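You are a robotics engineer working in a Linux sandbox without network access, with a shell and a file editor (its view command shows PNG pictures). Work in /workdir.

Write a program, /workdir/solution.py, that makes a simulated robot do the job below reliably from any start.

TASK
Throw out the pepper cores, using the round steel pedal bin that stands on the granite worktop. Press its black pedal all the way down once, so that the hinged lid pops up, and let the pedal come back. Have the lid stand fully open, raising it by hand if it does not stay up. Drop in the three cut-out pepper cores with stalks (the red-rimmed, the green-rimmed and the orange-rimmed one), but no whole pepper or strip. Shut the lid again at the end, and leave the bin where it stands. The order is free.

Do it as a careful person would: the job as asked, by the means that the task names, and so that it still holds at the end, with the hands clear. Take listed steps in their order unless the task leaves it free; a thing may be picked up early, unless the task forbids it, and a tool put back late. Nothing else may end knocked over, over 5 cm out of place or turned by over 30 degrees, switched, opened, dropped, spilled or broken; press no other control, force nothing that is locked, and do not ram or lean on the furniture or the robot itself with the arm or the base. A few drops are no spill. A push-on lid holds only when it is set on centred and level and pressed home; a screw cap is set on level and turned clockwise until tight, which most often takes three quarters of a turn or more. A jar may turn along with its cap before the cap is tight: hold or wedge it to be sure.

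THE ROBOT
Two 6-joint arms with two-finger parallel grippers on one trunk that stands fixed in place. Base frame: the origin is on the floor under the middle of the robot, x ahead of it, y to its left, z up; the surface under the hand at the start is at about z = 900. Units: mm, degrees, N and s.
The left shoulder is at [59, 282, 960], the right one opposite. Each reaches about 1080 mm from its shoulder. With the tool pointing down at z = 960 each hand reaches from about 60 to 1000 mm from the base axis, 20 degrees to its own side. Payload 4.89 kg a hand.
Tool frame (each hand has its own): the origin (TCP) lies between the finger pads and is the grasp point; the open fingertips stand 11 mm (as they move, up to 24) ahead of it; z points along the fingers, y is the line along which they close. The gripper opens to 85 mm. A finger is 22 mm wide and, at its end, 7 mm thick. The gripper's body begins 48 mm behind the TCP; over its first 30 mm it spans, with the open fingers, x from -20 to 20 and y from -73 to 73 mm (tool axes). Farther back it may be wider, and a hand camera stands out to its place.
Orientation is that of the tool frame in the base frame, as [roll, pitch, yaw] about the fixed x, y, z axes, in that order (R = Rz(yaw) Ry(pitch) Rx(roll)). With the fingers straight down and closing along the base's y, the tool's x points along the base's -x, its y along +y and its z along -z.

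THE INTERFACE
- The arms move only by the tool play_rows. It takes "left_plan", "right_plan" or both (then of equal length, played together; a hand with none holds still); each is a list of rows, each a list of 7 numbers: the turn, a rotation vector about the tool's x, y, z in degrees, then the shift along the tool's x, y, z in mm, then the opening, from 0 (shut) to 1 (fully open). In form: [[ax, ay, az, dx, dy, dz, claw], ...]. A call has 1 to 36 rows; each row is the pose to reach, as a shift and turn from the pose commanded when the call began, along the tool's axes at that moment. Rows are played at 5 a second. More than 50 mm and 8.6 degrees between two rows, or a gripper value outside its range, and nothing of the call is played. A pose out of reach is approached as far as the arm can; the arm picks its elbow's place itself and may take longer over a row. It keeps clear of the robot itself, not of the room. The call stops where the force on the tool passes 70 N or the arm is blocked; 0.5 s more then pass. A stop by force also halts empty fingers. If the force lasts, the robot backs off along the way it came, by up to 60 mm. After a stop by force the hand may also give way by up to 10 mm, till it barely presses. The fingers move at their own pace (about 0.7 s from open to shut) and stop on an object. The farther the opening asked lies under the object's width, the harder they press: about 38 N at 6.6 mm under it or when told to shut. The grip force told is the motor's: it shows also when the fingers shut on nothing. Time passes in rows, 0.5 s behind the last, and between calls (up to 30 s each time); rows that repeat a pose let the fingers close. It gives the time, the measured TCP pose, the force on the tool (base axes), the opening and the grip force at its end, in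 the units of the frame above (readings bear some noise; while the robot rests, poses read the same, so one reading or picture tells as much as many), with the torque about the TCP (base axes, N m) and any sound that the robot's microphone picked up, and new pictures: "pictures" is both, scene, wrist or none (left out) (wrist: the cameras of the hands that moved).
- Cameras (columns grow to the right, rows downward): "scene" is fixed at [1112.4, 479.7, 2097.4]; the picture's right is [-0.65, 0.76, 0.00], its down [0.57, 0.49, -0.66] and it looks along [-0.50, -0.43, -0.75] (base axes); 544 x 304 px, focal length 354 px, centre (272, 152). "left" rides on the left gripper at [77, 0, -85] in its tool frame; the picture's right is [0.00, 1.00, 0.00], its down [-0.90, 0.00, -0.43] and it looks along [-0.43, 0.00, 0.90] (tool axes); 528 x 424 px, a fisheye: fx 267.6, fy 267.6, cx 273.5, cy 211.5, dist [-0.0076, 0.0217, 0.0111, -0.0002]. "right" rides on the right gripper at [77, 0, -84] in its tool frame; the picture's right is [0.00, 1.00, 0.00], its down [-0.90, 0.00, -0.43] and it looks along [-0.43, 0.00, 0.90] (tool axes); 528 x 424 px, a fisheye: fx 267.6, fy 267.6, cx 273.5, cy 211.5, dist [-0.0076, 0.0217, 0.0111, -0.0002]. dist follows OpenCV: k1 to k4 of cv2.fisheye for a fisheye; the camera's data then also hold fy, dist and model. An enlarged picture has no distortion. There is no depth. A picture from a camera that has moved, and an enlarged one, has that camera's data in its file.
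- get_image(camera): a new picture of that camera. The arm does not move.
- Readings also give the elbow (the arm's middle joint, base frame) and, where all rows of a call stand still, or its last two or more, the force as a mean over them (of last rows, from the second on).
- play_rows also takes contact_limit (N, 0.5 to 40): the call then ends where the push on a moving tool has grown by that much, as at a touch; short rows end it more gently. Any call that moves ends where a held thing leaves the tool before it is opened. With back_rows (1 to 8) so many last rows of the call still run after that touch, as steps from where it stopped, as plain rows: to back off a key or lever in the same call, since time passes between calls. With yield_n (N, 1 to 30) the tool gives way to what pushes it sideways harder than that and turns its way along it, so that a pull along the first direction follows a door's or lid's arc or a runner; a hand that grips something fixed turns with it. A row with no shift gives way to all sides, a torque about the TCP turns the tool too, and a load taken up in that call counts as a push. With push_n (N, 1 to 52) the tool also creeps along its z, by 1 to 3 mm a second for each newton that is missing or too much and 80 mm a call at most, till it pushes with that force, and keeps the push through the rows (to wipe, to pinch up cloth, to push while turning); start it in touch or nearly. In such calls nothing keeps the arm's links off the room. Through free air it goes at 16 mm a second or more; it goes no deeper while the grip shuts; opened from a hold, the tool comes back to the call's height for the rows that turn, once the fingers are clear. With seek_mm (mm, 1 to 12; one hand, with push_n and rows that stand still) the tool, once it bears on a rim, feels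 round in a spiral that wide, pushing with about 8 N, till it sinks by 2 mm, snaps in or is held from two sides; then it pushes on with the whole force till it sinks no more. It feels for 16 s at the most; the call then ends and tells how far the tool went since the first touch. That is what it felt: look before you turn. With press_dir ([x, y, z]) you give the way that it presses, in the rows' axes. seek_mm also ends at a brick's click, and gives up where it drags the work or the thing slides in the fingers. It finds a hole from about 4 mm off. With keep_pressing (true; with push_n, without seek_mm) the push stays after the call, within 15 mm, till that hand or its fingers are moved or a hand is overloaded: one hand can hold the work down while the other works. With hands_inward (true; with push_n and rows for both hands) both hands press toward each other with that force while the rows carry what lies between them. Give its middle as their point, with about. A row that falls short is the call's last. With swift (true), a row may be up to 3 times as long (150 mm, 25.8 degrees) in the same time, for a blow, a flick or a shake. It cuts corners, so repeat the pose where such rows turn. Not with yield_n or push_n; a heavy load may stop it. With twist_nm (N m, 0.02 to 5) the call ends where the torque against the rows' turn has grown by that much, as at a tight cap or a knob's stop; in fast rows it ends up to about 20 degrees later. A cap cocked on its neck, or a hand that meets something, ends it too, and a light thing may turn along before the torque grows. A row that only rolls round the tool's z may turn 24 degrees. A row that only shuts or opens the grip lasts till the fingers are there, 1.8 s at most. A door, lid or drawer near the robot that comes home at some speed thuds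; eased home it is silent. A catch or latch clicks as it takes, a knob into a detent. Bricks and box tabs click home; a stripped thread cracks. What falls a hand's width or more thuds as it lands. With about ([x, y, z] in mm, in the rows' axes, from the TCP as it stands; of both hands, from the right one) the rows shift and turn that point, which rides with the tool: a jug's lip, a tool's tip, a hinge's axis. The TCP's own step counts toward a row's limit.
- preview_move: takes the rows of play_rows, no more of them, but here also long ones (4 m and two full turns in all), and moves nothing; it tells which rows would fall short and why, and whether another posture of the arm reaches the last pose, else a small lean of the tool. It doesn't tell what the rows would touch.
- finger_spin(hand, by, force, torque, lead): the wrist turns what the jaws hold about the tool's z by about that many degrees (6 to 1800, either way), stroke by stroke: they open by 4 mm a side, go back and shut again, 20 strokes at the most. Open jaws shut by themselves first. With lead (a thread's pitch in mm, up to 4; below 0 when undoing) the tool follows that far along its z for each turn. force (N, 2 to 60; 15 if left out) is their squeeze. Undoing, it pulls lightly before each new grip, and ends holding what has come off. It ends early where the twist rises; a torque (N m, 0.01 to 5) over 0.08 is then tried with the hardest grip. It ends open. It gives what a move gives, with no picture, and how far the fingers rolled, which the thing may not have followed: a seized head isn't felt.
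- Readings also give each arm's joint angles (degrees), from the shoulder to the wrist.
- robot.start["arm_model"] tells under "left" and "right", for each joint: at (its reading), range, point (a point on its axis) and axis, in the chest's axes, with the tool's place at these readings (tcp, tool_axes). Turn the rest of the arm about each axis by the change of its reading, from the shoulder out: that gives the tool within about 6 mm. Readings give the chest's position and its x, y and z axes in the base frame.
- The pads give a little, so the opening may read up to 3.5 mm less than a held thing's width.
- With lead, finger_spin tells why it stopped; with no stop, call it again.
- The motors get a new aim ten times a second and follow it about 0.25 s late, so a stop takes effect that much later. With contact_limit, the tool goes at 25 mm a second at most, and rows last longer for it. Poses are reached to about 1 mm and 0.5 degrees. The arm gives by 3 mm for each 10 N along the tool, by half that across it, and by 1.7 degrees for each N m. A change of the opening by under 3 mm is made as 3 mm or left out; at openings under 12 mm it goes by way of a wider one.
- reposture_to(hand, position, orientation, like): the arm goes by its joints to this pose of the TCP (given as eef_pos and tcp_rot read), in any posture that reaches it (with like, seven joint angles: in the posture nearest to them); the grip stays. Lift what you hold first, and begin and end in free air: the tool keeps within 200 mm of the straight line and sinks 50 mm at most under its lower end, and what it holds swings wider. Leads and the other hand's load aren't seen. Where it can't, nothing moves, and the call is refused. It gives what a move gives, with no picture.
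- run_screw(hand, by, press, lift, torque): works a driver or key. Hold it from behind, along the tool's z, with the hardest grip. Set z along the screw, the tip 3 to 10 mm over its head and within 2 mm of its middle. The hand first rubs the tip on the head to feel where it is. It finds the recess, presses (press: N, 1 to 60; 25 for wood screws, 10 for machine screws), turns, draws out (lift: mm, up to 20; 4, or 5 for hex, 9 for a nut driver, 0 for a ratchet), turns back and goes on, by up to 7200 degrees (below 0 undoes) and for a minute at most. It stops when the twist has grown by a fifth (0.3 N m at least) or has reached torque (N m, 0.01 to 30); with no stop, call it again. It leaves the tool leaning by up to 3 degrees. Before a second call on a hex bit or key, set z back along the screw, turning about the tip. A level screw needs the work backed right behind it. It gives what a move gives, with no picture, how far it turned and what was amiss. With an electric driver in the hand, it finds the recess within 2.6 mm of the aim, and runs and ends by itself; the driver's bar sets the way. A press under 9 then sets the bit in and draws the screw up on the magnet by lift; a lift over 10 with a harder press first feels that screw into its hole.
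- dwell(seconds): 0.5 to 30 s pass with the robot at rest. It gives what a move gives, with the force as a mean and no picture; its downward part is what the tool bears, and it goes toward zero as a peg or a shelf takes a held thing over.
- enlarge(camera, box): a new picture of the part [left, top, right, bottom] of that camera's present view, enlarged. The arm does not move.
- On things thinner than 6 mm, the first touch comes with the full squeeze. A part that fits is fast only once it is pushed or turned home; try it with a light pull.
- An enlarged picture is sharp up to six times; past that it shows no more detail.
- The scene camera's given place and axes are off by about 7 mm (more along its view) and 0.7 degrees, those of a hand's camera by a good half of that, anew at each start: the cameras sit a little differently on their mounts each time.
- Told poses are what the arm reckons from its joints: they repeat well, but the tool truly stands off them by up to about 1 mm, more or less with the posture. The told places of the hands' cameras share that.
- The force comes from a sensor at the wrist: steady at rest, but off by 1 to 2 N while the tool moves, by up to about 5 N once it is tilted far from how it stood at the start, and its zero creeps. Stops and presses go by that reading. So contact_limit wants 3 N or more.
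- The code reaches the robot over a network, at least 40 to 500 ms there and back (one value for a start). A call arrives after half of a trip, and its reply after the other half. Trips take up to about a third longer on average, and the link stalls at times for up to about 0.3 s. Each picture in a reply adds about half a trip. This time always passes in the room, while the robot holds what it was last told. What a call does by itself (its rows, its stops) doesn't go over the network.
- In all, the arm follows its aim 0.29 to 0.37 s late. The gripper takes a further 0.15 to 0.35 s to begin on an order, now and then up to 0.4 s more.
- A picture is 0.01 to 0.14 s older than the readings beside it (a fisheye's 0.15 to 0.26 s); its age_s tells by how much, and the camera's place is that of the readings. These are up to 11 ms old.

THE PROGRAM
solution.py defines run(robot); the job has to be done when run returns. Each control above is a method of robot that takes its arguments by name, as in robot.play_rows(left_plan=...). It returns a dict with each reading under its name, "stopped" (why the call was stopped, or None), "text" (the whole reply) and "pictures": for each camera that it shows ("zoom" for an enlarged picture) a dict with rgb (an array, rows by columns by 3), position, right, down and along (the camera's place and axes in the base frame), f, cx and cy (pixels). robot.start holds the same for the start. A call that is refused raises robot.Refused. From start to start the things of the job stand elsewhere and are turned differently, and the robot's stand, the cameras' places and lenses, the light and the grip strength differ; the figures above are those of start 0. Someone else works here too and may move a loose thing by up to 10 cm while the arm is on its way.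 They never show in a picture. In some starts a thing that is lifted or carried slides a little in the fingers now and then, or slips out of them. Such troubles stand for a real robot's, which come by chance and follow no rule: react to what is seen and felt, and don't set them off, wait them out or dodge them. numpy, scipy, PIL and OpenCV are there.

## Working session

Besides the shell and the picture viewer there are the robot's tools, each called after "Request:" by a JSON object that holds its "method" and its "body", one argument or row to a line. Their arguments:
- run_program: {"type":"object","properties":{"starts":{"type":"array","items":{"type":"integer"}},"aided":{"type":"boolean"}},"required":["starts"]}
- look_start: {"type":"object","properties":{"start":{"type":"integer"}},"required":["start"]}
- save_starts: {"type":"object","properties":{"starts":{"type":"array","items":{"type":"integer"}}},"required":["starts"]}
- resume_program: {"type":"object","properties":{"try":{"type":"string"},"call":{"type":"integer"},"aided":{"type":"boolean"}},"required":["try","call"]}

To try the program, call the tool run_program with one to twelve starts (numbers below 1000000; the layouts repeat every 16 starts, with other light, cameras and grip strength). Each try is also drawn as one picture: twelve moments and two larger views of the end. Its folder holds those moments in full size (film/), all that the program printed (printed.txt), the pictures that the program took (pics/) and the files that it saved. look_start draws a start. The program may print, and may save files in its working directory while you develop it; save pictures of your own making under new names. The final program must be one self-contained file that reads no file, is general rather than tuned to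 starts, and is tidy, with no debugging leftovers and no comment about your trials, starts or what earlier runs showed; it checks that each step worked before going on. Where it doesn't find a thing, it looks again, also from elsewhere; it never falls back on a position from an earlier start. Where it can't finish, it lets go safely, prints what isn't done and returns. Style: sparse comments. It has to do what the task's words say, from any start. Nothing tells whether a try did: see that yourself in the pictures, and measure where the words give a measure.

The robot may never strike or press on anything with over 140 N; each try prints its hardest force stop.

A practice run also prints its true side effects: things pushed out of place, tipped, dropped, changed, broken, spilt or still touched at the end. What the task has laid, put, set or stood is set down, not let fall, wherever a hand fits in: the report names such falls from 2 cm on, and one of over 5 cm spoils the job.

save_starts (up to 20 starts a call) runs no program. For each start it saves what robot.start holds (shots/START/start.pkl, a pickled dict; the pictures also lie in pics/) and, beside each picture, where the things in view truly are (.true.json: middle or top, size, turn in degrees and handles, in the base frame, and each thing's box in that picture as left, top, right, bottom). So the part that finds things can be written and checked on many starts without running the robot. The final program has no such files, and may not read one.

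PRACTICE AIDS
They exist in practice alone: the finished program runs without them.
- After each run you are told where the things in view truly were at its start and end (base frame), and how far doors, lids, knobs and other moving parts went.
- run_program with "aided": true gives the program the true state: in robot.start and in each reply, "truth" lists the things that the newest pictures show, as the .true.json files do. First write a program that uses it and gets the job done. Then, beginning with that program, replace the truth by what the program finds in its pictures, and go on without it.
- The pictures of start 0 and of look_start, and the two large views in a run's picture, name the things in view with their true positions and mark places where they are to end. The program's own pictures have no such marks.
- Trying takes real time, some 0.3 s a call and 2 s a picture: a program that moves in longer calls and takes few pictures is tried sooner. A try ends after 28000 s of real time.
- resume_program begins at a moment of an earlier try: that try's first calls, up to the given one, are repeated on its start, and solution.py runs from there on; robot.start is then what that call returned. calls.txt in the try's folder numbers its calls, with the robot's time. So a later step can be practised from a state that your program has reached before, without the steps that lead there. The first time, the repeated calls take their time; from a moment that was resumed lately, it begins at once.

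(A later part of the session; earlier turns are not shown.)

```bash
cd /workdir && ls && ls src dev && wc -l src/*.py && cat dev/build.sh && cat src/a_geom.py
```

```text
dev
pics
runs
shots
solution.py
src
start0
summ.py
dev:
base0.py
build.sh
chk.py
data.pkl
devkit.py
lay.py
mont.py
moved.py
off.py
rv.py
slip.py
upset.py
util.py
vis.py
x1.py
x2.py
x3.py
x4.py
x5.py
x6.py
x7.py

src:
a_geom.py
b_vision.py
bb_cores.py
c_motion.py
d_lid.py
e_scout.py
f_job.py
  273 src/a_geom.py
  264 src/b_vision.py
  155 src/bb_cores.py
  218 src/c_motion.py
  117 src/d_lid.py
  178 src/e_scout.py
  331 src/f_job.py
 1536 total
#!/bin/bash
cd /workdir
cat src/*.py > solution.py
for x in "$@"; do cat dev/$x >> solution.py; done
python3 -m py_compile solution.py && rm -rf __pycache__
"""Throws the three pepper cores into the pedal bin. Units: mm, degrees, N."""
from dataclasses import dataclass, replace
from functools import cached_property
from itertools import product

import cv2
import numpy as np
from scipy import ndimage
from scipy.spatial.transform import Rotation

X, Y, Z = np.eye(3)
HANDS = ("left", "right")
FULL_GAP, GRASP_GAP, DROP_GAP = 85.0, 70.0, 66.0

# Heights are above the worktop; the bin's x axis points at its pedal.
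WORKTOP = 900.0
WORKSPACE = (680, 0), (480, 760)
CLUTTER = 175.0
BIN_RADIUS, BIN_HEIGHT = 125.0, 345.0
HINGE = np.array([-126.0, 0.0, 349.0])
LID_OPEN = 94.0
PEDAL_TOP, PEDAL_TRAVEL = 44.0, 26.0
CORE_HEIGHT = 17.0


class Failed(Exception):
    pass


def other(hand):
    return HANDS[hand == "left"]


def nearest_hands(point):
    return HANDS if point[1] > 0 else HANDS[::-1]


def unit(v):
    v = np.asarray(v, float)
    return v / np.linalg.norm(v, axis=-1, keepdims=True)


def heading(degrees):
    a = np.radians(degrees)
    return np.stack([np.cos(a), np.sin(a), np.zeros_like(a)], -1)


def bearing(v):
    return np.degrees(np.arctan2(v[1], v[0]))


def angle_between(a, b):
    return abs((a - b + 180) % 360 - 180)


def turn(axis, degrees):
    return Rotation.from_rotvec(np.asarray(axis, float) * np.radians(degrees)).as_matrix()


def tool_axes(z, x_hint):
    z = unit(z)
    x = unit(x_hint - z * np.dot(x_hint, z))
    return np.column_stack([x, np.cross(z, x), z])


def leaning(azimuth, tilt, x_azimuth):
    """Tool pointing down, its back leant toward azimuth, its camera side toward x_azimuth."""
    return turn(heading(azimuth + 90.0), tilt) @ tool_axes(-Z, heading(x_azimuth))


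def backed(pose, distance):
    return pose[0] - distance * pose[1][..., 2], pose[1]


def raised(pose, height):
    return pose[0] + height * Z, pose[1]


def stacked(poses):
    return np.array([p[0] for p in poses]), np.array([p[1] for p in poses])


def picked(poses, index):
    return poses[0][index], poses[1][index]


def straight(a, b, step=10.0, angle=3.0):
    """Poses from a to b, both included."""
    (p, R), (q, Q) = a, b
    twist = Rotation.from_matrix(R.T @ Q).as_rotvec()
    n = int(np.ceil(max(np.linalg.norm(q - p) / step, np.degrees(np.linalg.norm(twist)) / angle, 1)))
    s = np.linspace(0, 1, n + 1)[:, None]
    return p + s * (q - p), R @ Rotation.from_rotvec(s * twist).as_matrix()


def through(poses, **steps):
    legs = [straight(a, b, **steps) for a, b in zip(poses, poses[1:])]
    return tuple(np.concatenate([legs[0][k][:1]] + [leg[k][1:] for leg in legs]) for k in (0, 1))


def fingertip(gap):
    return 24.0 - 13.0 * (gap / FULL_GAP) ** 2


def lowest_finger(R, gap):
    """How far the fingertips' lowest corner hangs under the TCP."""
    return abs(R[2, 0]) * 11 + abs(R[2, 1]) * (gap / 2 + 7) - R[2, 2] * fingertip(gap)


def hand_spheres(gap, loaded=False):
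    """Rows of x, y, z, radius in the tool frame; the first eleven are the fingers and their load."""
    tip, half = fingertip(gap), gap / 2
    rows = [(x, s * (half + 3.5), tip - z, 7) for s in (-1, 1) for x in (-5, 5) for z in (6, 22)]
    rows += [(0, s * (half + 8), tip - 40, 15) for s in (-1, 1)]
    rows += [(0, 0, 10, 30) if loaded else (0, 0, -60, 1)]
    for s in (-1, 1):
        rows += [(0, s * (half + 15), tip - 55, 17), (0, s * (32 + half * 0.6), -66 + gap * 0.03, 18),
                 (0, s * (48 + half * 0.25), -84, 18), (0, s * 20, -72, 25)]
    rows += [(0, 0, -115, 42), (-38, 0, -101, 25), (52, 0, -113, 16), (79, 0, -98, 25)]
    return np.array(rows, float)


class Arm:
    """Kinematics of one arm in its start posture; the right arm mirrors the left."""

    def __init__(self, name, start):
        model = start["arm_model"][name]
        self.side = 1.0 if name == "left" else -1.0
        self.mirror = np.array([1.0, self.side, 1.0])
        point = np.array(model["point"]) * self.mirror
        self.base = point[0] + np.array(start["chest position"]) * self.mirror
        first = np.array(model["axis"][1]) * self.mirror * self.side
        across = (point - point[0]) @ first
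        self.shoulder_offset, self.elbow_offset, self.wrist_offset = across[1], across[3], across[5]
        self.upper = np.linalg.norm(np.cross(point[3] - point[1], first))
        self.fore = np.linalg.norm(point[4] - point[3])
        last = np.array(model["axis"][6]) * self.mirror
        self.neck = np.linalg.norm(np.cross(point[6] - point[5], last))
        self.tool = abs((np.array(model["tcp"]) * self.mirror - point[5]) @ last)
        limits = np.delete(np.array(model["range"], float), 2, 0) + [5, -5]
        limits[2] = max(limits[2, 0], 14), limits[2, 1]
        limits[4] = 16, 164
        self.low, self.high = limits.T
        self.loaded = False

    def chain(self, q):
        """Joint places and axes of the left-hand version, for rows of joint angles."""
        q = np.radians(np.atleast_2d(q))
        c, s = (lambda a: np.cos(a)[:, None]), (lambda a: np.sin(a)[:, None])
        out = heading(-np.degrees(q[:, 0]))
        left = np.cross(Z, out)
        pitch = q[:, 1] + q[:, 2] - q[:, 3]
        upper = self.upper * (s(q[:, 1]) * out + c(q[:, 1]) * Z)
        fore = self.fore * (s(q[:, 1] + q[:, 2]) * out + c(q[:, 1] + q[:, 2]) * Z)
        neck = c(pitch) * out - s(pitch) * Z
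        z = -s(q[:, 4]) * (s(pitch) * out + c(pitch) * Z) - c(q[:, 4]) * left
        x = -c(q[:, 5]) * neck + s(q[:, 5]) * np.cross(z, neck)
        wrist = self.base + upper + fore + self.wrist_offset * left
        tcp = wrist + self.neck * neck + self.tool * z
        return left, upper, fore, neck, wrist, tcp, np.stack([x, np.cross(z, x), z], -1)

    def forward(self, q):
        *_, tcp, R = self.chain(q)
        return tcp * self.mirror, R * np.outer(self.mirror, self.mirror)

    def inverse(self, p, R):
        """Joint angles, NaN where the pose is out of reach."""
        p = np.reshape(p, (-1, 3)) * self.mirror
        R = np.reshape(R, (-1, 3, 3)) * np.outer(self.mirror, self.mirror)
        x, z = R[:, :, 0], R[:, :, 2]
        w = p - self.tool * z - self.base

        def dot(a, b):
            return np.sum(a * b, -1)

        with np.errstate(invalid="ignore"):
            swing = np.arctan2(w[:, 1], w[:, 0]) - np.arcsin(self.wrist_offset / np.hypot(w[:, 0], w[:, 1]))
            out = heading(np.degrees(swing))
            bend = np.arccos(-dot(z, np.cross(Z, out)))
            pitch = np.arctan2(-dot(z, out), -z[:, 2])
            neck = np.cos(pitch)[:, None] * out - np.sin(pitch)[:, None] * Z
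            w = w - self.neck * neck
            r, h = dot(w, out), w[:, 2]
            elbow = np.arccos((r * r + h * h - self.upper ** 2 - self.fore ** 2) / (2 * self.upper * self.fore))
            lift = np.arctan2(r, h) - np.arctan2(self.fore * np.sin(elbow), self.upper + self.fore * np.cos(elbow))
            roll = np.arctan2(dot(x, np.cross(z, neck)), -dot(x, neck))
            q = np.degrees(np.stack([-swing, lift, elbow, lift + elbow - pitch, bend, roll], -1))
            q[:, 3] = (q[:, 3] + 76) % 360 - 76
        q[~np.all((q >= self.low) & (q <= self.high), 1)] = np.nan
        return q

    def bearing_from(self, point):
        """The way from the point toward the plane in which the arm works."""
        return bearing((self.base - 130 * Y) * self.mirror - point)

    def ease(self, q):
        """How comfortably the arm stands: degrees to its nearest limit, up to a cap."""
        room = np.minimum(q - self.low, self.high - q)
        return np.nan_to_num(np.min(room * [1, 1, 0.8, 1, 1, 2], -1).clip(max=25), nan=-np.inf)

    def spheres(self, q, gap):
        """Centres, radii and link numbers (upper arm 0, forearm 1, wrist 2, hand 3, fingers 4)."""
        left, upper, fore, neck, wrist, tcp, R = self.chain(q)
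        shoulder = self.base + self.shoulder_offset * left
        elbow = self.base + upper + self.elbow_offset * left
        head, z = wrist + self.neck * neck, R[:, :, 2]
        links = [(shoulder + upper * k, 60, 0) for k in (0.3, 0.47, 0.65, 0.82, 1.0)]
        links += [(elbow - 65 * left, 62, 0), (elbow, 62, 0)]
        links += [(elbow + fore * k, 48, 1) for k in (0.17, 0.33, 0.48, 0.62, 0.75, 0.88)]
        links += [(wrist + left * k, 48, 2) for k in (140, 100, 55)]
        links += [(wrist + neck * k, 48, 2) for k in (-18, 20, 60)]
        links += [(head + z * k, r, 2) for k, r in ((-18, 48), (20, 46), (55, 44), (90, 44))]
        hand = hand_spheres(gap, self.loaded)
        centres = np.concatenate([np.stack([k[0] for k in links], 1),
                                  tcp[:, None] + hand[:, :3] @ R.transpose(0, 2, 1)], 1)
        radii = np.r_[[k[1] for k in links], hand[:, 3]]
        number = np.r_[[k[2] for k in links], [4] * 11, [3] * (len(hand) - 11)]
        return centres * self.mirror, radii, number


def outside(*overshoots):
    """Distance to a solid, from how far a point lies beyond it along each of its axes."""
    d = np.stack(np.broadcast_arrays(*overshoots))
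    return np.linalg.norm(np.maximum(d, 0), axis=0) + np.minimum(d.max(0), 0)


@dataclass(frozen=True)
class Bin:
    x: float
    y: float
    yaw: float = 0.0
    lid: float = 0.0
    pedal: float = PEDAL_TOP

    @property
    def is_open(self):
        return self.lid > LID_OPEN - 8

    @property
    def is_shut(self):
        return self.lid < 3

    @property
    def frame(self):
        return np.array([self.x, self.y, WORKTOP]), turn(Z, self.yaw)

    @property
    def lid_frame(self):
        """At the hinge, x toward the tab, z out of the lid's top."""
        p, R = self.frame
        return p + R @ HINGE, R @ turn(-Y, self.lid)

    def place(self, local):
        p, R = self.frame
        return p + np.asarray(local, float) @ R.T

    def stands_like(self, bin_, within):
        return np.hypot(self.x - bin_.x, self.y - bin_.y) < within and angle_between(self.yaw, bin_.yaw) < within / 2

    def body_distance(self, points, hollow=False):
        p, R = self.frame
        x, y, z = np.moveaxis((points - p) @ R, -1, 0)
        r = np.hypot(x, y)
        wall = outside(abs(r - BIN_RADIUS + 7) - 7 if hollow else r - BIN_RADIUS, z - BIN_HEIGHT)
        return np.minimum(wall, outside(abs(x - 150) - 25, abs(y) - 45, z - self.pedal))

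    def lid_distance(self, points):
        p, R = self.lid_frame
        x, y, z = np.moveaxis((points - p) @ R, -1, 0)
        r = np.hypot(x + HINGE[0], y)
        dome = 32 - 22 * np.minimum(r / BIN_RADIUS, 1) ** 2
        return np.minimum(outside(r - BIN_RADIUS, np.maximum(z - dome, -3 - z)),
                          outside(abs(x - 260) - 14, abs(y) - 35, abs(z - 2) - 3))
```

```bash
cd /workdir && cat src/b_vision.py src/bb_cores.py
```

```text
class View:
    """A picture with its camera. mount is the camera's mounting error (shift, turn), shared by its views."""

    def __init__(self, picture, camera, mount, spheres):
        self.camera, self.mount = camera, mount
        self.rgb = np.asarray(picture["rgb"], np.float32)
        self.told_position = np.array(picture["position"], float)
        self.told_axes = np.array([picture[k] for k in ("right", "down", "along")], float)
        self.focal = np.array([picture["f"], picture.get("fy", picture["f"])], float)
        self.centre = np.array([picture["cx"], picture["cy"]], float)
        self.size = np.array(self.rgb.shape[1::-1])
        self.fisheye = picture.get("dist") is not None and np.any(picture["dist"])
        angles = np.linspace(0, np.pi if self.fisheye else 1.5, 800)
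        self.lens = angles, (angles * np.polyval([*picture["dist"][::-1], 1], np.minimum(angles, 1.4) ** 2)
                             if self.fisheye else np.tan(angles))
        self.spheres = spheres

    @property
    def position(self):
        return self.told_position + self.mount[:3] @ self.told_axes

    @property
    def axes(self):
        return Rotation.from_rotvec(self.mount[3:], degrees=True).as_matrix() @ self.told_axes

    def project(self, points):
        v = (points - self.position) @ self.axes.T
        off = np.hypot(v[..., 0], v[..., 1]) + 1e-9
        radius = np.interp(np.arctan2(off, v[..., 2]), *self.lens)
        return self.centre + self.focal * v[..., :2] * (radius / off)[..., None]

    def rays(self, pixels):
        v = (pixels - self.centre) / self.focal
        radius = np.linalg.norm(v, axis=-1, keepdims=True) + 1e-9
        angle = np.interp(radius, *self.lens[::-1])
        return np.concatenate([v * np.sin(angle) / radius, np.cos(angle)], -1) @ self.axes

    def on_level(self, pixels, height):
        """Where the pixels' rays meet the plane at that height above the worktop."""
        rays = self.rays(np.asarray(pixels, float))
        return self.position + rays * (WORKTOP + height - self.position[2]) / np.minimum(rays[..., 2:], -1e-3)

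    @cached_property
    def usable(self):
        """Pixels inside the lens's circle that don't show the robot."""
        pixels = np.stack(np.meshgrid(*(np.arange(n // 4) * 4 + 1.5 for n in self.size)), -1)
        toward = self.spheres[:, :3] - self.position
        distance, radius = np.linalg.norm(toward, axis=1), self.spheres[:, 3] + 2
        away = distance > radius + 22
        hidden = self.rays(pixels) @ unit(toward[away]).T > np.sqrt(1 - (radius / distance)[away] ** 2)
        usable = ~hidden.any(-1) & (np.linalg.norm((pixels - self.centre) / self.focal, axis=-1) < 1.1)
        usable = cv2.resize(usable.astype(np.uint8), tuple(self.size), interpolation=cv2.INTER_NEAREST)
        return ndimage.binary_erosion(usable, iterations=2)

    def lookup(self, image, pixels):
        x, y = np.moveaxis(np.clip(np.rint(pixels), 0, self.size - 1).astype(int), -1, 0)
        return image[y, x]

    def shows(self, pixels):
        return self.lookup(self.usable, pixels)

    @cached_property
    def edges(self):
        """For each of twelve directions, how clearly an edge across it passes near each pixel (0 to 1)."""
        tone = cv2.GaussianBlur(np.log(self.rgb + 25), (0, 0), 1.1)
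        gx, gy = (cv2.Sobel(tone, -1, *d) / 8 for d in ((1, 0), (0, 1)))
        strongest = np.argmax(gx * gx + gy * gy, -1)[..., None]
        gx, gy = (np.take_along_axis(g, strongest, -1)[..., 0] for g in (gx, gy))
        size, angle = np.hypot(gx, gy), np.arctan2(gy, gx)
        strength = np.clip((size - 0.008) / 0.04, 0, 1) * self.usable
        maps = [strength * np.cos(angle - a) ** 8 for a in np.arange(12, dtype=np.float32) * np.pi / 12]
        return np.stack([cv2.GaussianBlur(cv2.dilate(m.astype(np.float32), np.ones((3, 3))), (0, 0), 1.2) for m in maps], -1)

    def normals(self, points, tangents):
        pixels = self.project(points)
        along = unit(self.project(points + tangents) - pixels + 1e-12)
        return pixels, along[..., ::-1] * [1, -1]

    def edge_support(self, points, tangents):
        """Edge clarity at each of the points, and whether it is in sight."""
        pixels, normals = self.normals(points, tangents)
        direction = np.rint(np.arctan2(normals[..., 1], normals[..., 0]) * 12 / np.pi).astype(int) % 12
        x, y = np.moveaxis(np.clip(np.rint(pixels), 0, self.size - 1).astype(int), -1, 0)
        return self.edges[y, x, direction], self.usable[y, x]

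    def nearest_edges(self, pixels, normals, reach, polarity):
        """Offset along each normal to the clearest edge within reach, and its clarity."""
        steps = np.arange(-reach - 1, reach + 1.1, 0.5)
        across = normals[:, ::-1] * [1, -1]
        grid = (pixels[:, None, None] + normals[:, None, None] * steps[:, None, None]
                + across[:, None, None] * np.arange(-2, 3)[:, None]).astype(np.float32).reshape(len(pixels), -1, 2)
        profile = cv2.remap(self.rgb, grid, None, cv2.INTER_LINEAR, borderMode=cv2.BORDER_REPLICATE)
        profile = profile.reshape(len(pixels), len(steps), 5, 3).mean(2)
        slope = ndimage.gaussian_filter1d(profile, 1.6, axis=1, order=1, mode="nearest") * 2
        size = np.sqrt(np.mean(slope ** 2, -1))
        peak = (size[:, 1:-1] > size[:, :-2]) & (size[:, 1:-1] >= size[:, 2:])
        peak &= slope[:, 1:-1].sum(-1) * polarity[:, None] >= 0
        clarity = np.clip((size / (profile.mean(-1) + 25) - 0.012) / 0.06, 0, 1)[:, 1:-1] * peak
        best = np.argmax(clarity * np.exp(-0.5 * (steps[1:-1] / (0.6 * reach)) ** 2), 1)
        row = np.arange(len(pixels))
        before, top, after = (size[row, best + k] for k in range(3))
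        fine = 0.25 * (before - after) / np.minimum(before - 2 * top + after, -1e-6)
        return steps[best + 1] + np.clip(fine, -0.25, 0.25), clarity[row, best]


def revolved(profile):
    return np.vstack([heading(np.arange(0.0, 360, 4)) * r + z * Z for r, z in profile])


def slab(x, y, z, corner):
    arc = heading(np.arange(0.0, 360, 15)) * corner
    return np.vstack([arc + c for c in product((x[0] + corner, x[1] - corner), (corner - y, y - corner), z)])


WALL_SHAPE = revolved([(122, 18), (122, 335)])
BAND = 123.5, 337.2, 344.0
LID_SHAPE = revolved([(124.5, -1.5), (124.5, 8.5), (115, 18.5), (100, 25), (70, 30), (35, 32.5), (0, 33)]) - HINGE[0] * X
TAB_SHAPE = slab((246, 268.5), 35, (2, 6.5), 2)
PEDAL_SHAPE = slab((125.5, 174), 46.5, (37, 43), 10)


def outline(solid, eye, spacing):
    """Points and tangents along the silhouette of a convex solid; the normals made from them point outward."""
    v = (solid - eye) @ tool_axes(solid.mean(0) - eye, np.array([0.3, 0.5, 0.8]))
    flat = v[:, :2] / np.maximum(v[:, 2:], 1)
    loop = solid[cv2.convexHull((flat * 1000).astype(np.float32), returnPoints=False)[:, 0]]
    sides = np.roll(loop, -1, 0) - loop
    ends = np.r_[0, np.cumsum(np.linalg.norm(sides, axis=1))]
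    at = np.arange(spacing / 2, ends[-1], spacing)
    k = np.searchsorted(ends, at) - 1
    return loop[k] + unit(sides[k]) * (at - ends[k])[:, None], unit(sides[k])


WALL, RING, LID, RIM, TAB, PEDAL = range(6)
BODY, WHOLE = (WALL, RING, LID, RIM), tuple(range(6))


def bin_contours(bin_, eye, parts):
    """Rows of point, tangent, polarity (1 where the normal should point to the brighter side) and part."""
    base, R = bin_.frame
    hinge, Q = bin_.lid_frame
    facing = bearing(eye - base)
    half = np.degrees(np.arccos(min(BIN_RADIUS / np.linalg.norm((eye - base)[:2]), 1)))

    def ring(radius, height, angles):
        return base + heading(angles) * radius + height * Z, heading(angles - 90)

    def sides():
        points, tangents = outline(base + WALL_SHAPE, eye, 20)
        upright = abs(tangents[:, 2]) > 0.9
        return points[upright], tangents[upright]

    contours = {
        WALL: sides,
        RING: lambda: ring(*BAND[:2], facing + np.linspace(-0.85, 0.85, 15) * half),
        LID: lambda: outline(hinge + LID_SHAPE @ Q.T, eye, 18),
        RIM: lambda: ring(BAND[0], BAND[2], facing + np.linspace(half, 360 - half, 20 if bin_.lid > 30 else 0)),
        TAB: lambda: outline(hinge + TAB_SHAPE @ Q.T, eye, 8),
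        PEDAL: lambda: outline(base + PEDAL_SHAPE @ R.T, eye, 10)}
    found = [(*contours[part](), (part in (RING, TAB), part)) for part in parts]
    rows = np.vstack([np.column_stack([p, t, np.tile(labels, (len(p), 1))]) for p, t, labels in found])
    return rows[~hidden_by_bin(bin_, rows[:, :3], eye)]


def hidden_by_bin(bin_, points, eye):
    along = points[..., None, :] + unit(eye - points)[..., None, :] * np.r_[2, 6, 12:420:12][:, None]
    return (np.minimum(bin_.body_distance(along) + 4.5, bin_.lid_distance(along) + 1.5) < 0).any(-1)


CAMERAS = (*HANDS, "scene")


class BinFinder:
    """Fits the bin's outline to pictures, and with it the mounting errors of the cameras."""

    def __init__(self):
        self.errors = np.zeros(18)
        self.mounts = dict(zip(CAMERAS, self.errors.reshape(3, 6)))
        self.certainty = np.diag(np.array([2.5, 2.5, 5, 0.3, 0.3, 0.3] * 2 + [5, 5, 9, 0.5, 0.5, 0.5]) ** -2)

    def support(self, views, bin_, parts, shifts=np.zeros((1, 3))):
        """Mean edge clarity along the bin's contours, for each shift of the bin."""
        total, count = 0.0, 0.0
        for view in views:
            rows = bin_contours(bin_, view.position, parts)
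            clarity, seen = view.edge_support(rows[:, :3] + shifts[:, None], rows[:, 3:6])
            total, count = total + (clarity * seen).sum(1), count + seen.sum(1)
        return total / (count + 25)

    def search(self, views, around, reach):
        """Likely places of the bin within reach (x, y) of a guess, the likeliest first."""
        fine = np.array(list(product(np.arange(-49.0, 50, 7), np.arange(-49.0, 50, 7), [0])))
        places, scores = [], []
        for dx, dy in product(*(np.arange(-(r // 105), r // 105 + 1) * 105.0 for r in np.add(reach, 50))):
            anchor = replace(around, x=around.x + dx, y=around.y + dy)
            if all(anchor.body_distance(view.position) > 10 for view in views):
                places.append(fine[:, :2] + [anchor.x, anchor.y])
                scores.append(self.support(views, anchor, BODY, fine))
        places, scores, found = np.vstack(places), np.concatenate(scores), []
        for _ in range(3):
            x, y = places[scores.argmax()]
            found.append(replace(around, x=x, y=y))
            scores[np.hypot(*(places - [x, y]).T) < 30] = -1
        return found

    def turned(self, views, bin_):
        """The bin turned so that its pedal, tab and raised lid match the pictures."""
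        parts = (LID, TAB, PEDAL) if bin_.lid > 30 else (TAB, PEDAL)
        return max((replace(bin_, yaw=yaw) for yaw in np.arange(0.0, 360, 3)),
                   key=lambda guess: self.support(views, guess, parts)[0])

    def lidded(self, views, bin_):
        """The bin with its lid at the angle that the pictures show; in doubt at the angle that it had."""
        guesses = [bin_] + [replace(bin_, lid=angle) for angle in np.arange(0.0, 99, 2)]
        scores = np.array([self.support(views, guess, (LID, RIM, TAB))[0] for guess in guesses])
        return guesses[scores.argmax() if scores.max() > scores[0] + 0.06 else 0]

    def equations(self, view, bin_, parts, reach):
        """For the contour points in sight: how they move with each unknown, edge offsets and clarities."""
        rows = bin_contours(bin_, view.position, parts)
        pixels, normals = view.normals(rows[:, :3], rows[:, 3:6])
        seen = view.shows(pixels)
        rows, pixels, normals = rows[seen], pixels[seen], normals[seen]
        if not len(rows):
            return np.zeros((0, 22)), np.zeros(0), np.zeros(0), np.zeros(0)
        points = rows[:, :3]
        slope = np.stack([np.sum((view.project(points + axis) - pixels) * normals, 1) for axis in np.eye(3)], 1)
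        scale = np.linalg.norm(slope, axis=1)
        offsets, clarity = view.nearest_edges(pixels, normals, round(reach * max(np.median(scale), 0.7)), rows[:, 6])
        hinge, Q = bin_.lid_frame
        moves = np.zeros((len(rows), 22))
        moves[:, :2] = slope[:, :2]
        moves[:, 2] = np.radians(np.cross(points - bin_.frame[0], slope)[:, 2])
        moves[:, 3] = -np.radians(np.cross(points - hinge, slope) @ Q[:, 1]) * np.isin(rows[:, 7], (LID, TAB))
        k = 4 + 6 * CAMERAS.index(view.camera)
        moves[:, k:k + 3] = -slope @ view.told_axes.T
        moves[:, k + 3:k + 6] = np.radians(np.cross(points - view.position, slope) @ view.axes.T)
        return moves, offsets, clarity, np.hypot(0.7, 0.9 * scale)

    def fit(self, views, bin_, spread=(40, 40, 20, 0.01), parts=WHOLE, learn=False):
        """The fitted bin and the share of its contours that the pictures bear out."""
        prior = np.zeros((22, 22))
        prior[:4, :4], prior[4:, 4:] = np.diag(np.array(spread, float) ** -2), self.certainty
        first = np.r_[bin_.x, bin_.y, bin_.yaw, bin_.lid, self.errors]
        state = first.copy()
        for reach in (10, 10, 7, 5, 4, 3, 3):
            equations = [self.equations(view, bin_, parts, reach) for view in views]
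            moves, offsets, clarity, sigma = map(np.concatenate, zip(*equations))
            step = np.zeros(22)
            for _ in range(4):
                misses = (offsets - moves @ step) / sigma
                # Neighbouring points share their errors, so each counts for a fraction.
                weights = 0.15 * clarity / sigma ** 2 / (1 + (misses / (0.3 * reach)) ** 2)
                certainty = prior + moves.T * weights @ moves
                step = np.linalg.solve(certainty, moves.T @ (weights * offsets) + prior @ (first - state))
            state += step
            bin_, self.errors[:] = Bin(*state[:4]), state[4:]
        if learn:
            self.certainty = np.linalg.inv(np.linalg.inv(certainty)[4:, 4:])
        else:
            self.errors[:] = first[4:]
        return bin_, np.sum((clarity > 0.3) & (abs(misses) < 1)) / (len(misses) + 10)


RIM_COLOURS = {"red": (162, 58, 34), "green": (94, 116, 40), "orange": (178, 100, 30)}
PALETTES = np.array([[(22, 21, 20), (150, 117, 65), rim, np.multiply(rim, 0.6), (63, 86, 34)]
                     for rim in RIM_COLOURS.values()], np.float32)


@dataclass
class Core:
    """place is its middle, yaw the way that its stalk points."""
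    place: np.ndarray
    yaw: float
    colour: str
    match: float

    def off(self, place):
        return np.linalg.norm((place - self.place)[..., :2], axis=-1)


def core_model():
    """Surface points of a core, stalk toward x, with their parts (plug 1, rim 2, rim's face 3, stalk 4)."""
    profile = [(-30, 0, 1), (-29, 8, 1), (-24, 14.5, 1), (-5, 15.5, 1), (0, 18, 2), (2, 21, 2), (6, 21, 2),
               (8.5, 18, 3), (8, 8, 4), (14, 5, 4), (28, 4.5, 4), (29, 0, 4)]
    rows = []
    for (x0, r0, part), (x1, r1, _) in zip(profile, profile[1:]):
        for s in np.arange(0, 1, 1.2 / np.hypot(x1 - x0, r1 - r0)):
            x, r = x0 + s * (x1 - x0), r0 + s * (r1 - r0)
            a = np.arange(0, 2 * np.pi, 1.2 / max(r, 1))
            rows.append(np.column_stack(np.broadcast_arrays(x, r * np.cos(a), np.clip(r * np.sin(a), -17.5, 17.5), part)))
    return np.vstack(rows)


CORE_MODEL = core_model()


def opponent(rgb):
    """Red against green, yellow against blue, and a little of the brightness."""
    return rgb @ np.array([[0.9, 0.5, 0.1], [-0.9, 0.5, 0.1], [0, -1, 0.1]], np.float32)


def level_grid(centre, half, step, height):
    x, y = np.meshgrid(*(c + np.arange(-h, h + 0.1, step) for c, h in zip(centre, half)), indexing="ij")
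    return np.stack([x, y, np.full_like(x, WORKTOP + height)], -1)


def resampled(view, grid, image):
    return cv2.remap(image, view.project(grid).astype(np.float32), None, cv2.INTER_LINEAR)


def core_parts(ray, yaw):
    """Which part of a core is seen along the ray, flattened onto a level at 2 mm a pixel."""
    points = CORE_MODEL[:, :3] @ turn(Z, yaw).T
    order = np.argsort(-points @ ray)
    i, j = np.clip(np.rint((points - ray * points[:, 2:] / ray[2])[order, :2] / 2).astype(int) + 23, 0, 46).T
    parts = np.zeros((47, 47), np.uint8)
    parts[i, j] = CORE_MODEL[order, 3]
    return parts


def match_core(view, place, yaws, slack=8):
    """The best match of a core within slack pixels of the place: by shape first, then by each part's hue."""
    grain = np.linalg.norm(place - view.position) / view.focal[0]
    blur = max(0.55 * grain, 0.8)
    parts = [core_parts(unit(place - view.position), yaw) for yaw in yaws]
    drawn = np.array([[cv2.GaussianBlur(palette[p], (0, 0), blur) for palette in opponent(PALETTES)] for p in parts])
    weights = np.array([cv2.GaussianBlur(cv2.dilate(np.float32(p > 0), np.ones((5, 5))), (0, 0), 1.5 + blur).ravel() for p in parts])
    weights /= weights.sum(1, keepdims=True)
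    templates = drawn.reshape(len(yaws), 3, -1, 3).transpose(0, 1, 3, 2)
    templates = templates - templates @ weights[:, None, :, None]
    weighted = templates * weights[:, None, None]

    grid = level_grid(place[:2], [2.0 * (23 + slack)] * 2, 2.0, place[2] - WORKTOP)
    patch = opponent(resampled(view, grid, cv2.GaussianBlur(view.rgb, (0, 0), max(1.1 / grain, 0.3))))
    windows = np.lib.stride_tricks.sliding_window_view(patch, (47, 47), (0, 1)).reshape(-1, 3, 47 * 47)
    products = windows.reshape(len(windows), -1) @ weighted.reshape(3 * len(yaws), -1).T
    spread = (windows ** 2).sum(1) @ weights.T - ((windows @ weights.T) ** 2).sum(1) + 20
    scores = products.reshape(len(windows), -1, 3) / np.sqrt(spread[..., None] * (weighted * templates).sum((2, 3)))
    at, yaw, colour = np.unravel_index(scores.argmax(), scores.shape)

    i, j = divmod(at, 2 * slack + 1)
    seen, meant = patch[i:i + 47, j:j + 47], drawn[yaw, colour]
    areas = [parts[yaw] == 1, (parts[yaw] == 2) | (parts[yaw] == 3), parts[yaw] == 4]
    match = scores.max()
    for area, allowed, weight in zip(areas, (8, 12, 20), (0.01, 0.007, 0.003)):
        if area.sum() > 12:
            alike = unit(seen[area].mean(0) + 1e-3) @ unit(meant[area].mean(0))
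            match -= weight * max(np.degrees(np.arccos(min(alike, 1))) - allowed, 0)
    return Core(grid[i + 23, j + 23], yaws[yaw], list(RIM_COLOURS)[colour], match)


def find_cores(view, bin_, least):
    """The cores that the picture shows lying on the worktop, the best match first."""
    grid = level_grid(*WORKSPACE, 4.0, CORE_HEIGHT)
    rgb = resampled(view, grid, cv2.GaussianBlur(view.rgb, (0, 0), 0.7))
    warmth = rgb[..., :2].max(-1) - rgb[..., 2]
    blob = cv2.GaussianBlur(warmth, (0, 0), 2.5) - cv2.GaussianBlur(warmth, (0, 0), 7)
    peaks = (blob == ndimage.maximum_filter(blob, 9)) & (blob > 6) & view.shows(view.project(grid))
    places = grid[peaks][np.argsort(-blob[peaks])]
    places = places[(unit(places - view.position)[:, 2] < -0.4) & ~hidden_by_bin(bin_, places, view.position)]
    found = []
    for place in places[:40]:
        core = match_core(view, place, np.arange(0.0, 360, 30))
        if core.match > least - 0.25:
            core = match_core(view, core.place, core.yaw + np.arange(-20.0, 21, 5), slack=3)
        if core.match > least and all(core.off(known.place) > 30 for known in found):
            found.append(core)
    return sorted(found, key=lambda core: -core.match)


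class Clutter:
    """What may stand on the worktop: all that no camera has looked through onto bare granite."""

    CORNER, STEP = np.array([250.0, -750.0, WORKTOP + 8]), 8.0

    def __init__(self):
        self.cells = self.CORNER + np.moveaxis(np.indices((110, 188, 18), np.float32), 0, -1) * self.STEP
        self.free = np.zeros(self.cells.shape[:3], bool)

    def carve(self, view, bin_):
        pixels = np.stack(np.meshgrid(*(np.arange(n, dtype=float) for n in view.size)), -1)
        floor = view.on_level(pixels, 0)
        ahead = (abs(floor[..., :2] - WORKSPACE[0]) < WORKSPACE[1]).all(-1)
        ahead &= ndimage.binary_erosion(view.usable, iterations=4)
        rgb = cv2.GaussianBlur(view.rgb, (0, 0), 0.8)
        light = rgb.max(-1) + 1.5 * np.ptp(rgb, axis=-1)
        dark = light[ahead & (light < 60)]
        if len(dark) < 1000:
            return
        bare = np.uint8(ahead & (light < 1.3 * np.median(dark) + 10))
        for solid in (bin_.place(WALL_SHAPE * [1.04, 1.04, 1.04]), bin_.lid_frame[0] + LID_SHAPE @ bin_.lid_frame[1].T):
            cv2.fillPoly(bare, [np.int32(view.project(outline(solid, view.position, 10)[0]))], 0)
        self.free |= view.lookup(ndimage.binary_erosion(bare), view.project(self.cells))

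    def crowding(self, stages, gap, known):
        """For each way, how deep the hand comes into the clutter's surroundings, summed over its stages.

        known tells which places on the worktop to leave out.
        """
        bare = np.argwhere(ndimage.binary_opening(self.free[:, :, 0], iterations=2))
        worktop = np.zeros(self.free.shape[:2], np.uint8)
        if len(bare):
            cv2.fillConvexPoly(worktop, cv2.convexHull(np.int32(bare[:, ::-1])), 1)
        counted = (worktop > 0) & ~known(self.cells[:, :, 0])
        filled = ndimage.binary_opening(~np.logical_or.accumulate(self.free, 2) & counted[..., None], np.ones((2, 2, 1)))
        if not filled.any():
            return np.zeros(len(stages[0][0]))
        room = (ndimage.distance_transform_edt(~filled) - ndimage.distance_transform_edt(filled)) * self.STEP
        spheres, total = hand_spheres(gap), 0.0
        for p, R in stages:
            index = (p[:, None] + spheres[:, :3] @ R.transpose(0, 2, 1) - self.CORNER) / self.STEP
            distance = ndimage.map_coordinates(room, np.moveaxis(index, -1, 0), order=1, mode="nearest")
            distance += np.maximum(index[..., 2] - room.shape[2] + 1, 0) * self.STEP
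            depth = np.maximum(spheres[:, 3] + 20 - distance, 0)
            total = total + 0.5 * depth.max(1) + 0.05 * depth.sum(1)
        return total
```

```bash
cd /workdir && cat src/c_motion.py src/d_lid.py
```

```text
class Mover:
    """Plans joint paths clear of the room and plays them."""

    MARGIN = 25.0
    WEIGHTS = np.array([1.0, 1.0, 0.7, 0.45, 0.45, 0.2])

    def __init__(self, robot):
        self.robot = robot
        self.state = dict(robot.start)
        self.arms = {hand: Arm(hand, robot.start) for hand in HANDS}
        self.gap = {hand: FULL_GAP for hand in HANDS}
        self.aim = {hand: self.pose(hand) for hand in HANDS}
        self.bin = None
        self.bumps = 0
        self.random = np.random.default_rng(0)

    def pose(self, hand):
        R = Rotation.from_euler("xyz", self.state[hand + "_tcp_rot"], degrees=True).as_matrix()
        return np.array(self.state[hand + "_eef_pos"], float), R

    def joints(self, hand):
        q = self.arms[hand].inverse(*self.pose(hand))[0]
        return q if np.isfinite(q[0]) else np.delete(np.array(self.state[hand + "_joint angles"], float), 2)

    def force(self, hand):
        return np.array(self.state[hand + "_force"], float)

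    def width(self, hand):
        return self.state[hand + "_width"]

    def grip_force(self, hand):
        return self.state[hand + "_grip_force"]

    def heard(self, sound):
        return sound in self.state["text"]

    def spheres(self, hand):
        return self.arms[hand].spheres(self.joints(hand), self.width(hand))

    def clearance(self, hand, q, gap=None, bins=None, low=False, hollow=False, exempt=(), alone=False):
        """Least distance to the room and the robot for each row of joint angles, -inf if unreachable.

        With low the hand may go down among the things on the worktop; the links in exempt may touch the bin.
        """
        q = np.atleast_2d(q)
        result = np.full(len(q), -np.inf)
        ok = np.isfinite(q[:, 0])
        if not ok.any():
            return result
        arm = self.arms[hand]
        c, r, link = arm.spheres(q[ok], self.width(hand) if gap is None else gap)
        floor = np.select([link == 4, link == 3], [-60, -5], CLUTTER - 60) if low else CLUTTER - self.MARGIN
        floor = WORKTOP + np.where(c[..., 0] > 230, floor, -100)
        mast = outside(np.hypot(c[..., 0], c[..., 1]) - np.where(c[..., 2] > 1500, 130, 50), c[..., 2] - 1800)
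        least = np.minimum(c[..., 2] - floor, mast) - r
        least = np.minimum(least, np.where(link >= 2, c[..., 0] - 130, np.inf))
        for b in [self.bin] if bins is None else bins:
            if b is not None:
                d = np.minimum(b.body_distance(c, hollow), b.lid_distance(c)) - r
                least = np.minimum(least, np.where(np.isin(link, exempt), np.inf, d))
        # Swung far outward, the shoulder's housing would reach the worktop's edge.
        least = np.minimum(least.min(1), 3.5 * (q[ok, 0] + 36))

        def apart(a, ra, b, rb):
            return (np.linalg.norm(a[:, :, None] - b[:, None], axis=-1) - ra[:, None] - rb).min((1, 2))

        big = (r > 20) & (link >= 2) & (link < 4)
        big[:17] = False
        own = apart(c[:, big], r[big], c[:, :10], r[:10])
        camera = apart(c[:, -1:], r[-1:], c[:, 10:15], r[10:15])
        least = np.minimum(least, np.minimum(own, camera + 10))
        if not alone:
            oc, orad, _ = self.spheres(other(hand))
            near = np.linalg.norm(oc[0][:, None] - c[:, ::4].reshape(-1, 3)[::3], axis=-1).min(1) < 400
            near &= orad > 14
            if near.any():
                least = np.minimum(least, apart(c[:, r > 14], r[r > 14], oc[:, near], orad[near]) - 25)
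        result[ok] = least
        return result

    def track(self, hand, poses):
        """Joint angles along the poses, or None if the arm cannot follow them smoothly."""
        q = self.arms[hand].inverse(*poses)
        if np.isnan(q).any() or (len(q) > 1 and np.abs(np.diff(q, axis=0)).max() > 25):
            return None
        return q

    def cost(self, a, b):
        return np.linalg.norm((a - b) * self.WEIGHTS, axis=-1)

    def route(self, hand, goal, gap=None):
        """Joint path from here to the goal pose, or None."""
        arm = self.arms[hand]
        a, b = self.joints(hand), arm.inverse(*goal)[0]
        ends = self.clearance(hand, [a, b], gap)
        if ends[1] < 5:
            return None

        def leg(u, v):
            return np.linspace(u, v, int(self.cost(u, v) / 1.2) + 2)

        def free(q):
            slack = [end - 3 + 1.5 * self.cost(q, at) for end, at in zip(ends, (a, b))]
            need = np.minimum(self.MARGIN, np.minimum(*slack))
            return all(np.all(self.clearance(hand, q[k], gap) >= need[k]) for k in (np.s_[::7], np.s_[:]))

        line = self.track(hand, straight(self.pose(hand), goal))
        if line is not None and free(line):
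            return line
        if free(leg(a, b)):
            return leg(a, b)
        for spread in (15, 30, 50):
            via = a + (b - a) * self.random.random((500, 1)) + self.random.normal(0, spread, (500, 6))
            via = np.clip(via, arm.low + 3, arm.high - 3)
            via = via[self.clearance(hand, via, gap) > self.MARGIN + 5]
            firsts, lasts = [], []
            for v in via[np.argsort(self.cost(a, via) + self.cost(via, b))][:80]:
                first, last = free(leg(a, v)), free(leg(v, b))
                if first and last:
                    return np.vstack([leg(a, v), leg(v, b)[1:]])
                firsts += [v] * first
                lasts += [v] * last
            pairs = sorted(product(firsts, lasts), key=lambda p: self.cost(a, p[0]) + self.cost(*p) + self.cost(p[1], b))
            for u, v in pairs[:80]:
                if free(leg(u, v)):
                    return np.vstack([leg(a, u), leg(u, v)[1:], leg(v, b)[1:]])
        return None

    def rows(self, hand, poses, gaps):
        p, R = self.aim[hand]
        turns = Rotation.from_matrix(R.T @ poses[1]).as_rotvec(degrees=True)
        return np.column_stack([turns, (poses[0] - p) @ R, np.clip(gaps / FULL_GAP, 0, 1)]).tolist()

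    def reaches(self, hand, poses):
        """Whether the robot itself finds that the arm can follow the poses from here."""
        poses = picked(poses, np.unique(np.linspace(0, len(poses[0]) - 1, 36).astype(int)))
        plan = self.rows(hand, poses, np.full(len(poses[0]), self.gap[hand]))
        try:
            return hand + " hand would fall short" not in self.robot.preview_move(**{hand + "_plan": plan})
        except self.robot.Refused:
            return False

    def play(self, hand, poses, gap=None, **options):
        """Plays one row for each pose; returns why it was stopped, or None."""
        gaps = np.broadcast_to(self.gap[hand] if gap is None else gap, len(poses[0])).astype(float)
        for k in range(0, len(gaps), 36):
            part = np.s_[k:k + 36]
            plan = self.rows(hand, picked(poses, part), gaps[part])
            reply = self.robot.play_rows(**{hand + "_plan": plan}, **options)
            self.state.update(reply)
            self.gap[hand] = gaps[part][-1]
            pressing = not reply["stopped"] and np.linalg.norm(self.force(hand)) > 6
            self.aim[hand] = picked(picked(poses, part), -1) if pressing else self.pose(hand)
            if reply["stopped"]:
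                return reply["stopped"]
        return None

    def follow(self, hand, poses, speed=200.0, gap=None, **options):
        """Follows closely spaced poses at about that speed, easing in and out."""
        p, R = poses
        gaps = np.broadcast_to(self.gap[hand] if gap is None else gap, len(p))
        rotations = Rotation.from_matrix(R)
        twists = (rotations[:-1].inv() * rotations[1:]).as_rotvec()
        swings = np.nan_to_num(np.abs(np.diff(self.arms[hand].inverse(p, R), axis=0)).max(1))
        rows = np.maximum.reduce([np.linalg.norm(np.diff(p, axis=0), axis=1) * 5 / speed,
                                  np.degrees(np.linalg.norm(twists, axis=1)) / 7.0, swings / 9.0]) + 1e-6
        done = np.r_[0, np.cumsum(rows)]
        pace = np.r_[0.4, 0.75, np.ones(max(int(np.ceil(done[-1] - 2.3)), 0)), 0.75, 0.4]
        at = np.interp(np.cumsum(pace) / pace.sum() * done[-1], done, np.arange(len(p)))
        k = np.minimum(at.astype(int), len(p) - 2)
        s = (at - k)[:, None]
        paced = p[k] + s * (p[k + 1] - p[k]), R[k] @ Rotation.from_rotvec(twists[k] * s).as_matrix()
        return self.play(hand, paced, gaps[k + 1], **options)

    def line(self, hand, goal, speed=200.0, gap=None, **options):
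        return self.follow(hand, straight(self.aim[hand], goal), speed, gap, **options)

    def retreat(self, hand, way, speed=150.0):
        """Goes back through the poses, and on again after a stop."""
        for pose in way:
            if self.line(hand, pose, speed):
                self.line(hand, pose, speed / 2)

    def set_gap(self, hand, gap, rows=3):
        p, R = self.aim[hand]
        return self.play(hand, (np.tile(p, (rows, 1)), np.tile(R, (rows, 1, 1))), gap)

    def arrived(self, hand, goal, within=6.0):
        return np.linalg.norm(self.pose(hand)[0] - goal[0]) < within

    def travel(self, hand, goal, gap=None):
        """Goes to the pose by a free path; False if there is none or the hand did not get there."""
        widest = max(self.width(hand), gap or 0)
        q = self.route(hand, goal, widest)
        if q is None and self.park(other(hand)):
            q = self.route(hand, goal, widest)
        if q is None or not self.reaches(hand, self.arms[hand].forward(q)):
            return False
        stopped = self.follow(hand, self.arms[hand].forward(q), gap=gap)
        if stopped and "held thing" not in stopped:
            self.bumps += 1
            if self.bumps > 2:
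                raise Failed("the arm keeps being stopped on its way")
        return not stopped and self.arrived(hand, goal, 12)

    def park(self, hand):
        """Draws the arm back to its own side, high up; False if it did not move."""
        side = self.arms[hand].side
        for x, y in ((340, 520), (260, 620), (340, 300)):
            goal = np.array([x, side * y, WORKTOP + 480]), leaning(180 + side * 20, 20, 180 + side * 20)
            if self.arrived(hand, goal, 30):
                return False
            path = self.route(hand, goal)
            if path is not None and self.reaches(hand, self.arms[hand].forward(path)):
                return self.follow(hand, self.arms[hand].forward(path)) is None
        return False


def lid_surface():
    """Points on the lid's edge zone and its tab, in the lid's frame."""
    r, a = (v.ravel() for v in np.meshgrid(np.arange(65.0, 126, 4), np.arange(-140.0, 141, 2)))
    ring = heading(a) * r[:, None] - [HINGE[0], 0, 0]
    tab = np.array(list(product(np.arange(246.0, 275, 4), np.arange(-35.0, 36, 5), (-1, 5))))
    return np.vstack([ring - 2 * Z, ring + np.outer(32 - 22 * (r / BIN_RADIUS) ** 2, Z), tab])


LID_SURFACE = lid_surface()
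RIM_DEPTH, FORK_PLAY, FORK_STANDOFF = 28.0, 18.0, 70.0


def fork(flip, around, slant, dive, roll, depth):
    """Pose in the lid's frame and gap at which the open jaws straddle the lid's edge.

    around: place on the edge, from the tab; slant: the tool's angle off the radius within the lid's
    plane; dive: its angle out of that plane; depth: how far the edge lies behind the fingertips.
    """
    edge = heading(around) * np.interp(abs(around), (10, 30), (148, BIN_RADIUS)) - [HINGE[0], 0, 0] + 2 * Z
    inward = -heading(around + slant)
    R = tool_axes(inward * np.cos(np.radians(dive)) + Z * np.sin(np.radians(dive)), flip * np.cross(Z, inward))
    R = R @ turn(Z, roll)
    x, y, z = ((LID_SURFACE - edge) @ R).T
    y = y[(abs(x) < 13) & (z < depth + 2)]
    gap = np.ptp(y) + FORK_PLAY
    return edge + R @ [0, (y.min() + y.max()) / 2, depth - fingertip(gap)], R, gap


def tab_fork(flip, slant):
    """The fork round the tab of the shut lid, just clear of the bin's wall."""
    a = np.radians(slant)
    R = tool_axes(-heading(slant), flip * np.cross(Z, -heading(slant)))
    gap = 34.0
    mouth = np.array([BIN_RADIUS - HINGE[0] + 6 + 11 * abs(np.sin(a)), -8 * np.sin(a), 4.0])
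    return mouth - R[:, 2] * fingertip(gap), R, gap


def blend(a, b, s):
    twist = Rotation.from_matrix(a[1].T @ b[1]).as_rotvec()
    return a[0] + s * (b[0] - a[0]), a[1] @ Rotation.from_rotvec(twist * s).as_matrix(), a[2] + s * (b[2] - a[2])


@dataclass
class LidPlan:
    """Fork poses in the lid's frame, one for each lid angle."""
    hand: str
    angles: np.ndarray
    forks: list

    @classmethod
    def between(cls, hand, flip, first_slant, last, slide_from):
        """Lifts by the tab; from the angle slide_from on, the fork moves round the edge to its last place."""
        start = tab_fork(flip, first_slant)
        first = np.array([0, 0.6 * first_slant, 0, 0])
        angles = np.linspace(0, LID_OPEN, 32)
        forks = []
        for angle in angles:
            entering, sliding, diving = (np.interp(angle, slide_from + np.array(span), (0, 1))
                                         for span in ((-9, 9), (0, 86 - slide_from), (8, 90 - slide_from)))
            shape = first + (last - first) * [sliding, sliding, diving, diving]
            forks.append(blend(start, fork(flip, *shape, RIM_DEPTH), entering))
        return cls(hand, angles, forks)

    def at(self, bin_, k, angle=None):
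        p, R = replace(bin_, lid=self.angles[k] if angle is None else angle).lid_frame
        q, Q, _ = self.forks[k]
        return p + R @ q, R @ Q

    def poses(self, bin_):
        return stacked([self.at(bin_, k) for k in range(len(self.angles))])

    @property
    def gaps(self):
        return np.array([f[2] for f in self.forks])


def lid_plans(mover, bin_):
    """Yields ways to swing the lid, the easiest first."""
    def stands(hand, shape, angle):
        lidded = replace(bin_, lid=angle)
        p, R = lidded.lid_frame
        place, axes = p + np.array([f[0] for f in shape]) @ R.T, R @ np.array([f[1] for f in shape])
        arm = mover.arms[hand]
        q, behind = (arm.inverse(*backed((place, axes), back)) for back in (0, FORK_STANDOFF))
        clear = mover.clearance(hand, q, 50, [lidded], exempt=(4,), alone=True) > 0
        clear &= mover.clearance(hand, behind, 50, [lidded], alone=True) > 12
        return q, np.where(clear, np.minimum(arm.ease(q), arm.ease(behind) + 5), -np.inf)

    slants = np.arange(-75.0, 76, 15)
    lasts = np.array(list(product((0, -45, 45, -70, 70, -95, 95), (0, -20, 20, -40, 40), (-20, 0, 15, 30, 45),
                                  (0, -20, 20))), float)
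    effort = np.abs(lasts) @ [0.02, 0.08, 0.2, 0.12]
    options = []
    for flip in (1, -1):
        shut, opened = [tab_fork(flip, s) for s in slants], [fork(flip, *last, RIM_DEPTH) for last in lasts]
        fits = np.array([f[2] <= 72 for f in opened])
        for hand in HANDS:
            q0, ease0 = stands(hand, shut, 0.0)
            q1, ease1 = stands(hand, opened, LID_OPEN)
            score = np.minimum(ease0[:, None], ease1) - effort - 0.05 * mover.cost(q0[:, None], q1)
            score -= 0.04 * abs(slants[:, None] - lasts[:, 0] - lasts[:, 1])
            options += [(score[i, j], hand, flip, slants[i], lasts[j])
                        for i, j in zip(*np.nonzero((ease0[:, None] > 3) & (ease1 > 3) & fits))]
    for (_, *option), slide_from in product(sorted(options, key=lambda o: -o[0])[:100], (42, 30, 18)):
        plan = LidPlan.between(*option, slide_from)
        q = mover.track(plan.hand, plan.poses(bin_))
        if q is None or plan.gaps.max() > 76:
            continue
        ease = mover.arms[plan.hand].ease(q)
        if ease.min() < min(8, ease[0], ease[-1]):
            continue
        if all(mover.clearance(plan.hand, q[k], plan.gaps[k], [replace(bin_, lid=plan.angles[k])],
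                               exempt=exempt, alone=True)[0] > least
               for k in range(0, len(q), 2) for exempt, least in (((4,), -3), ((3, 4), 20))):
            yield plan
```

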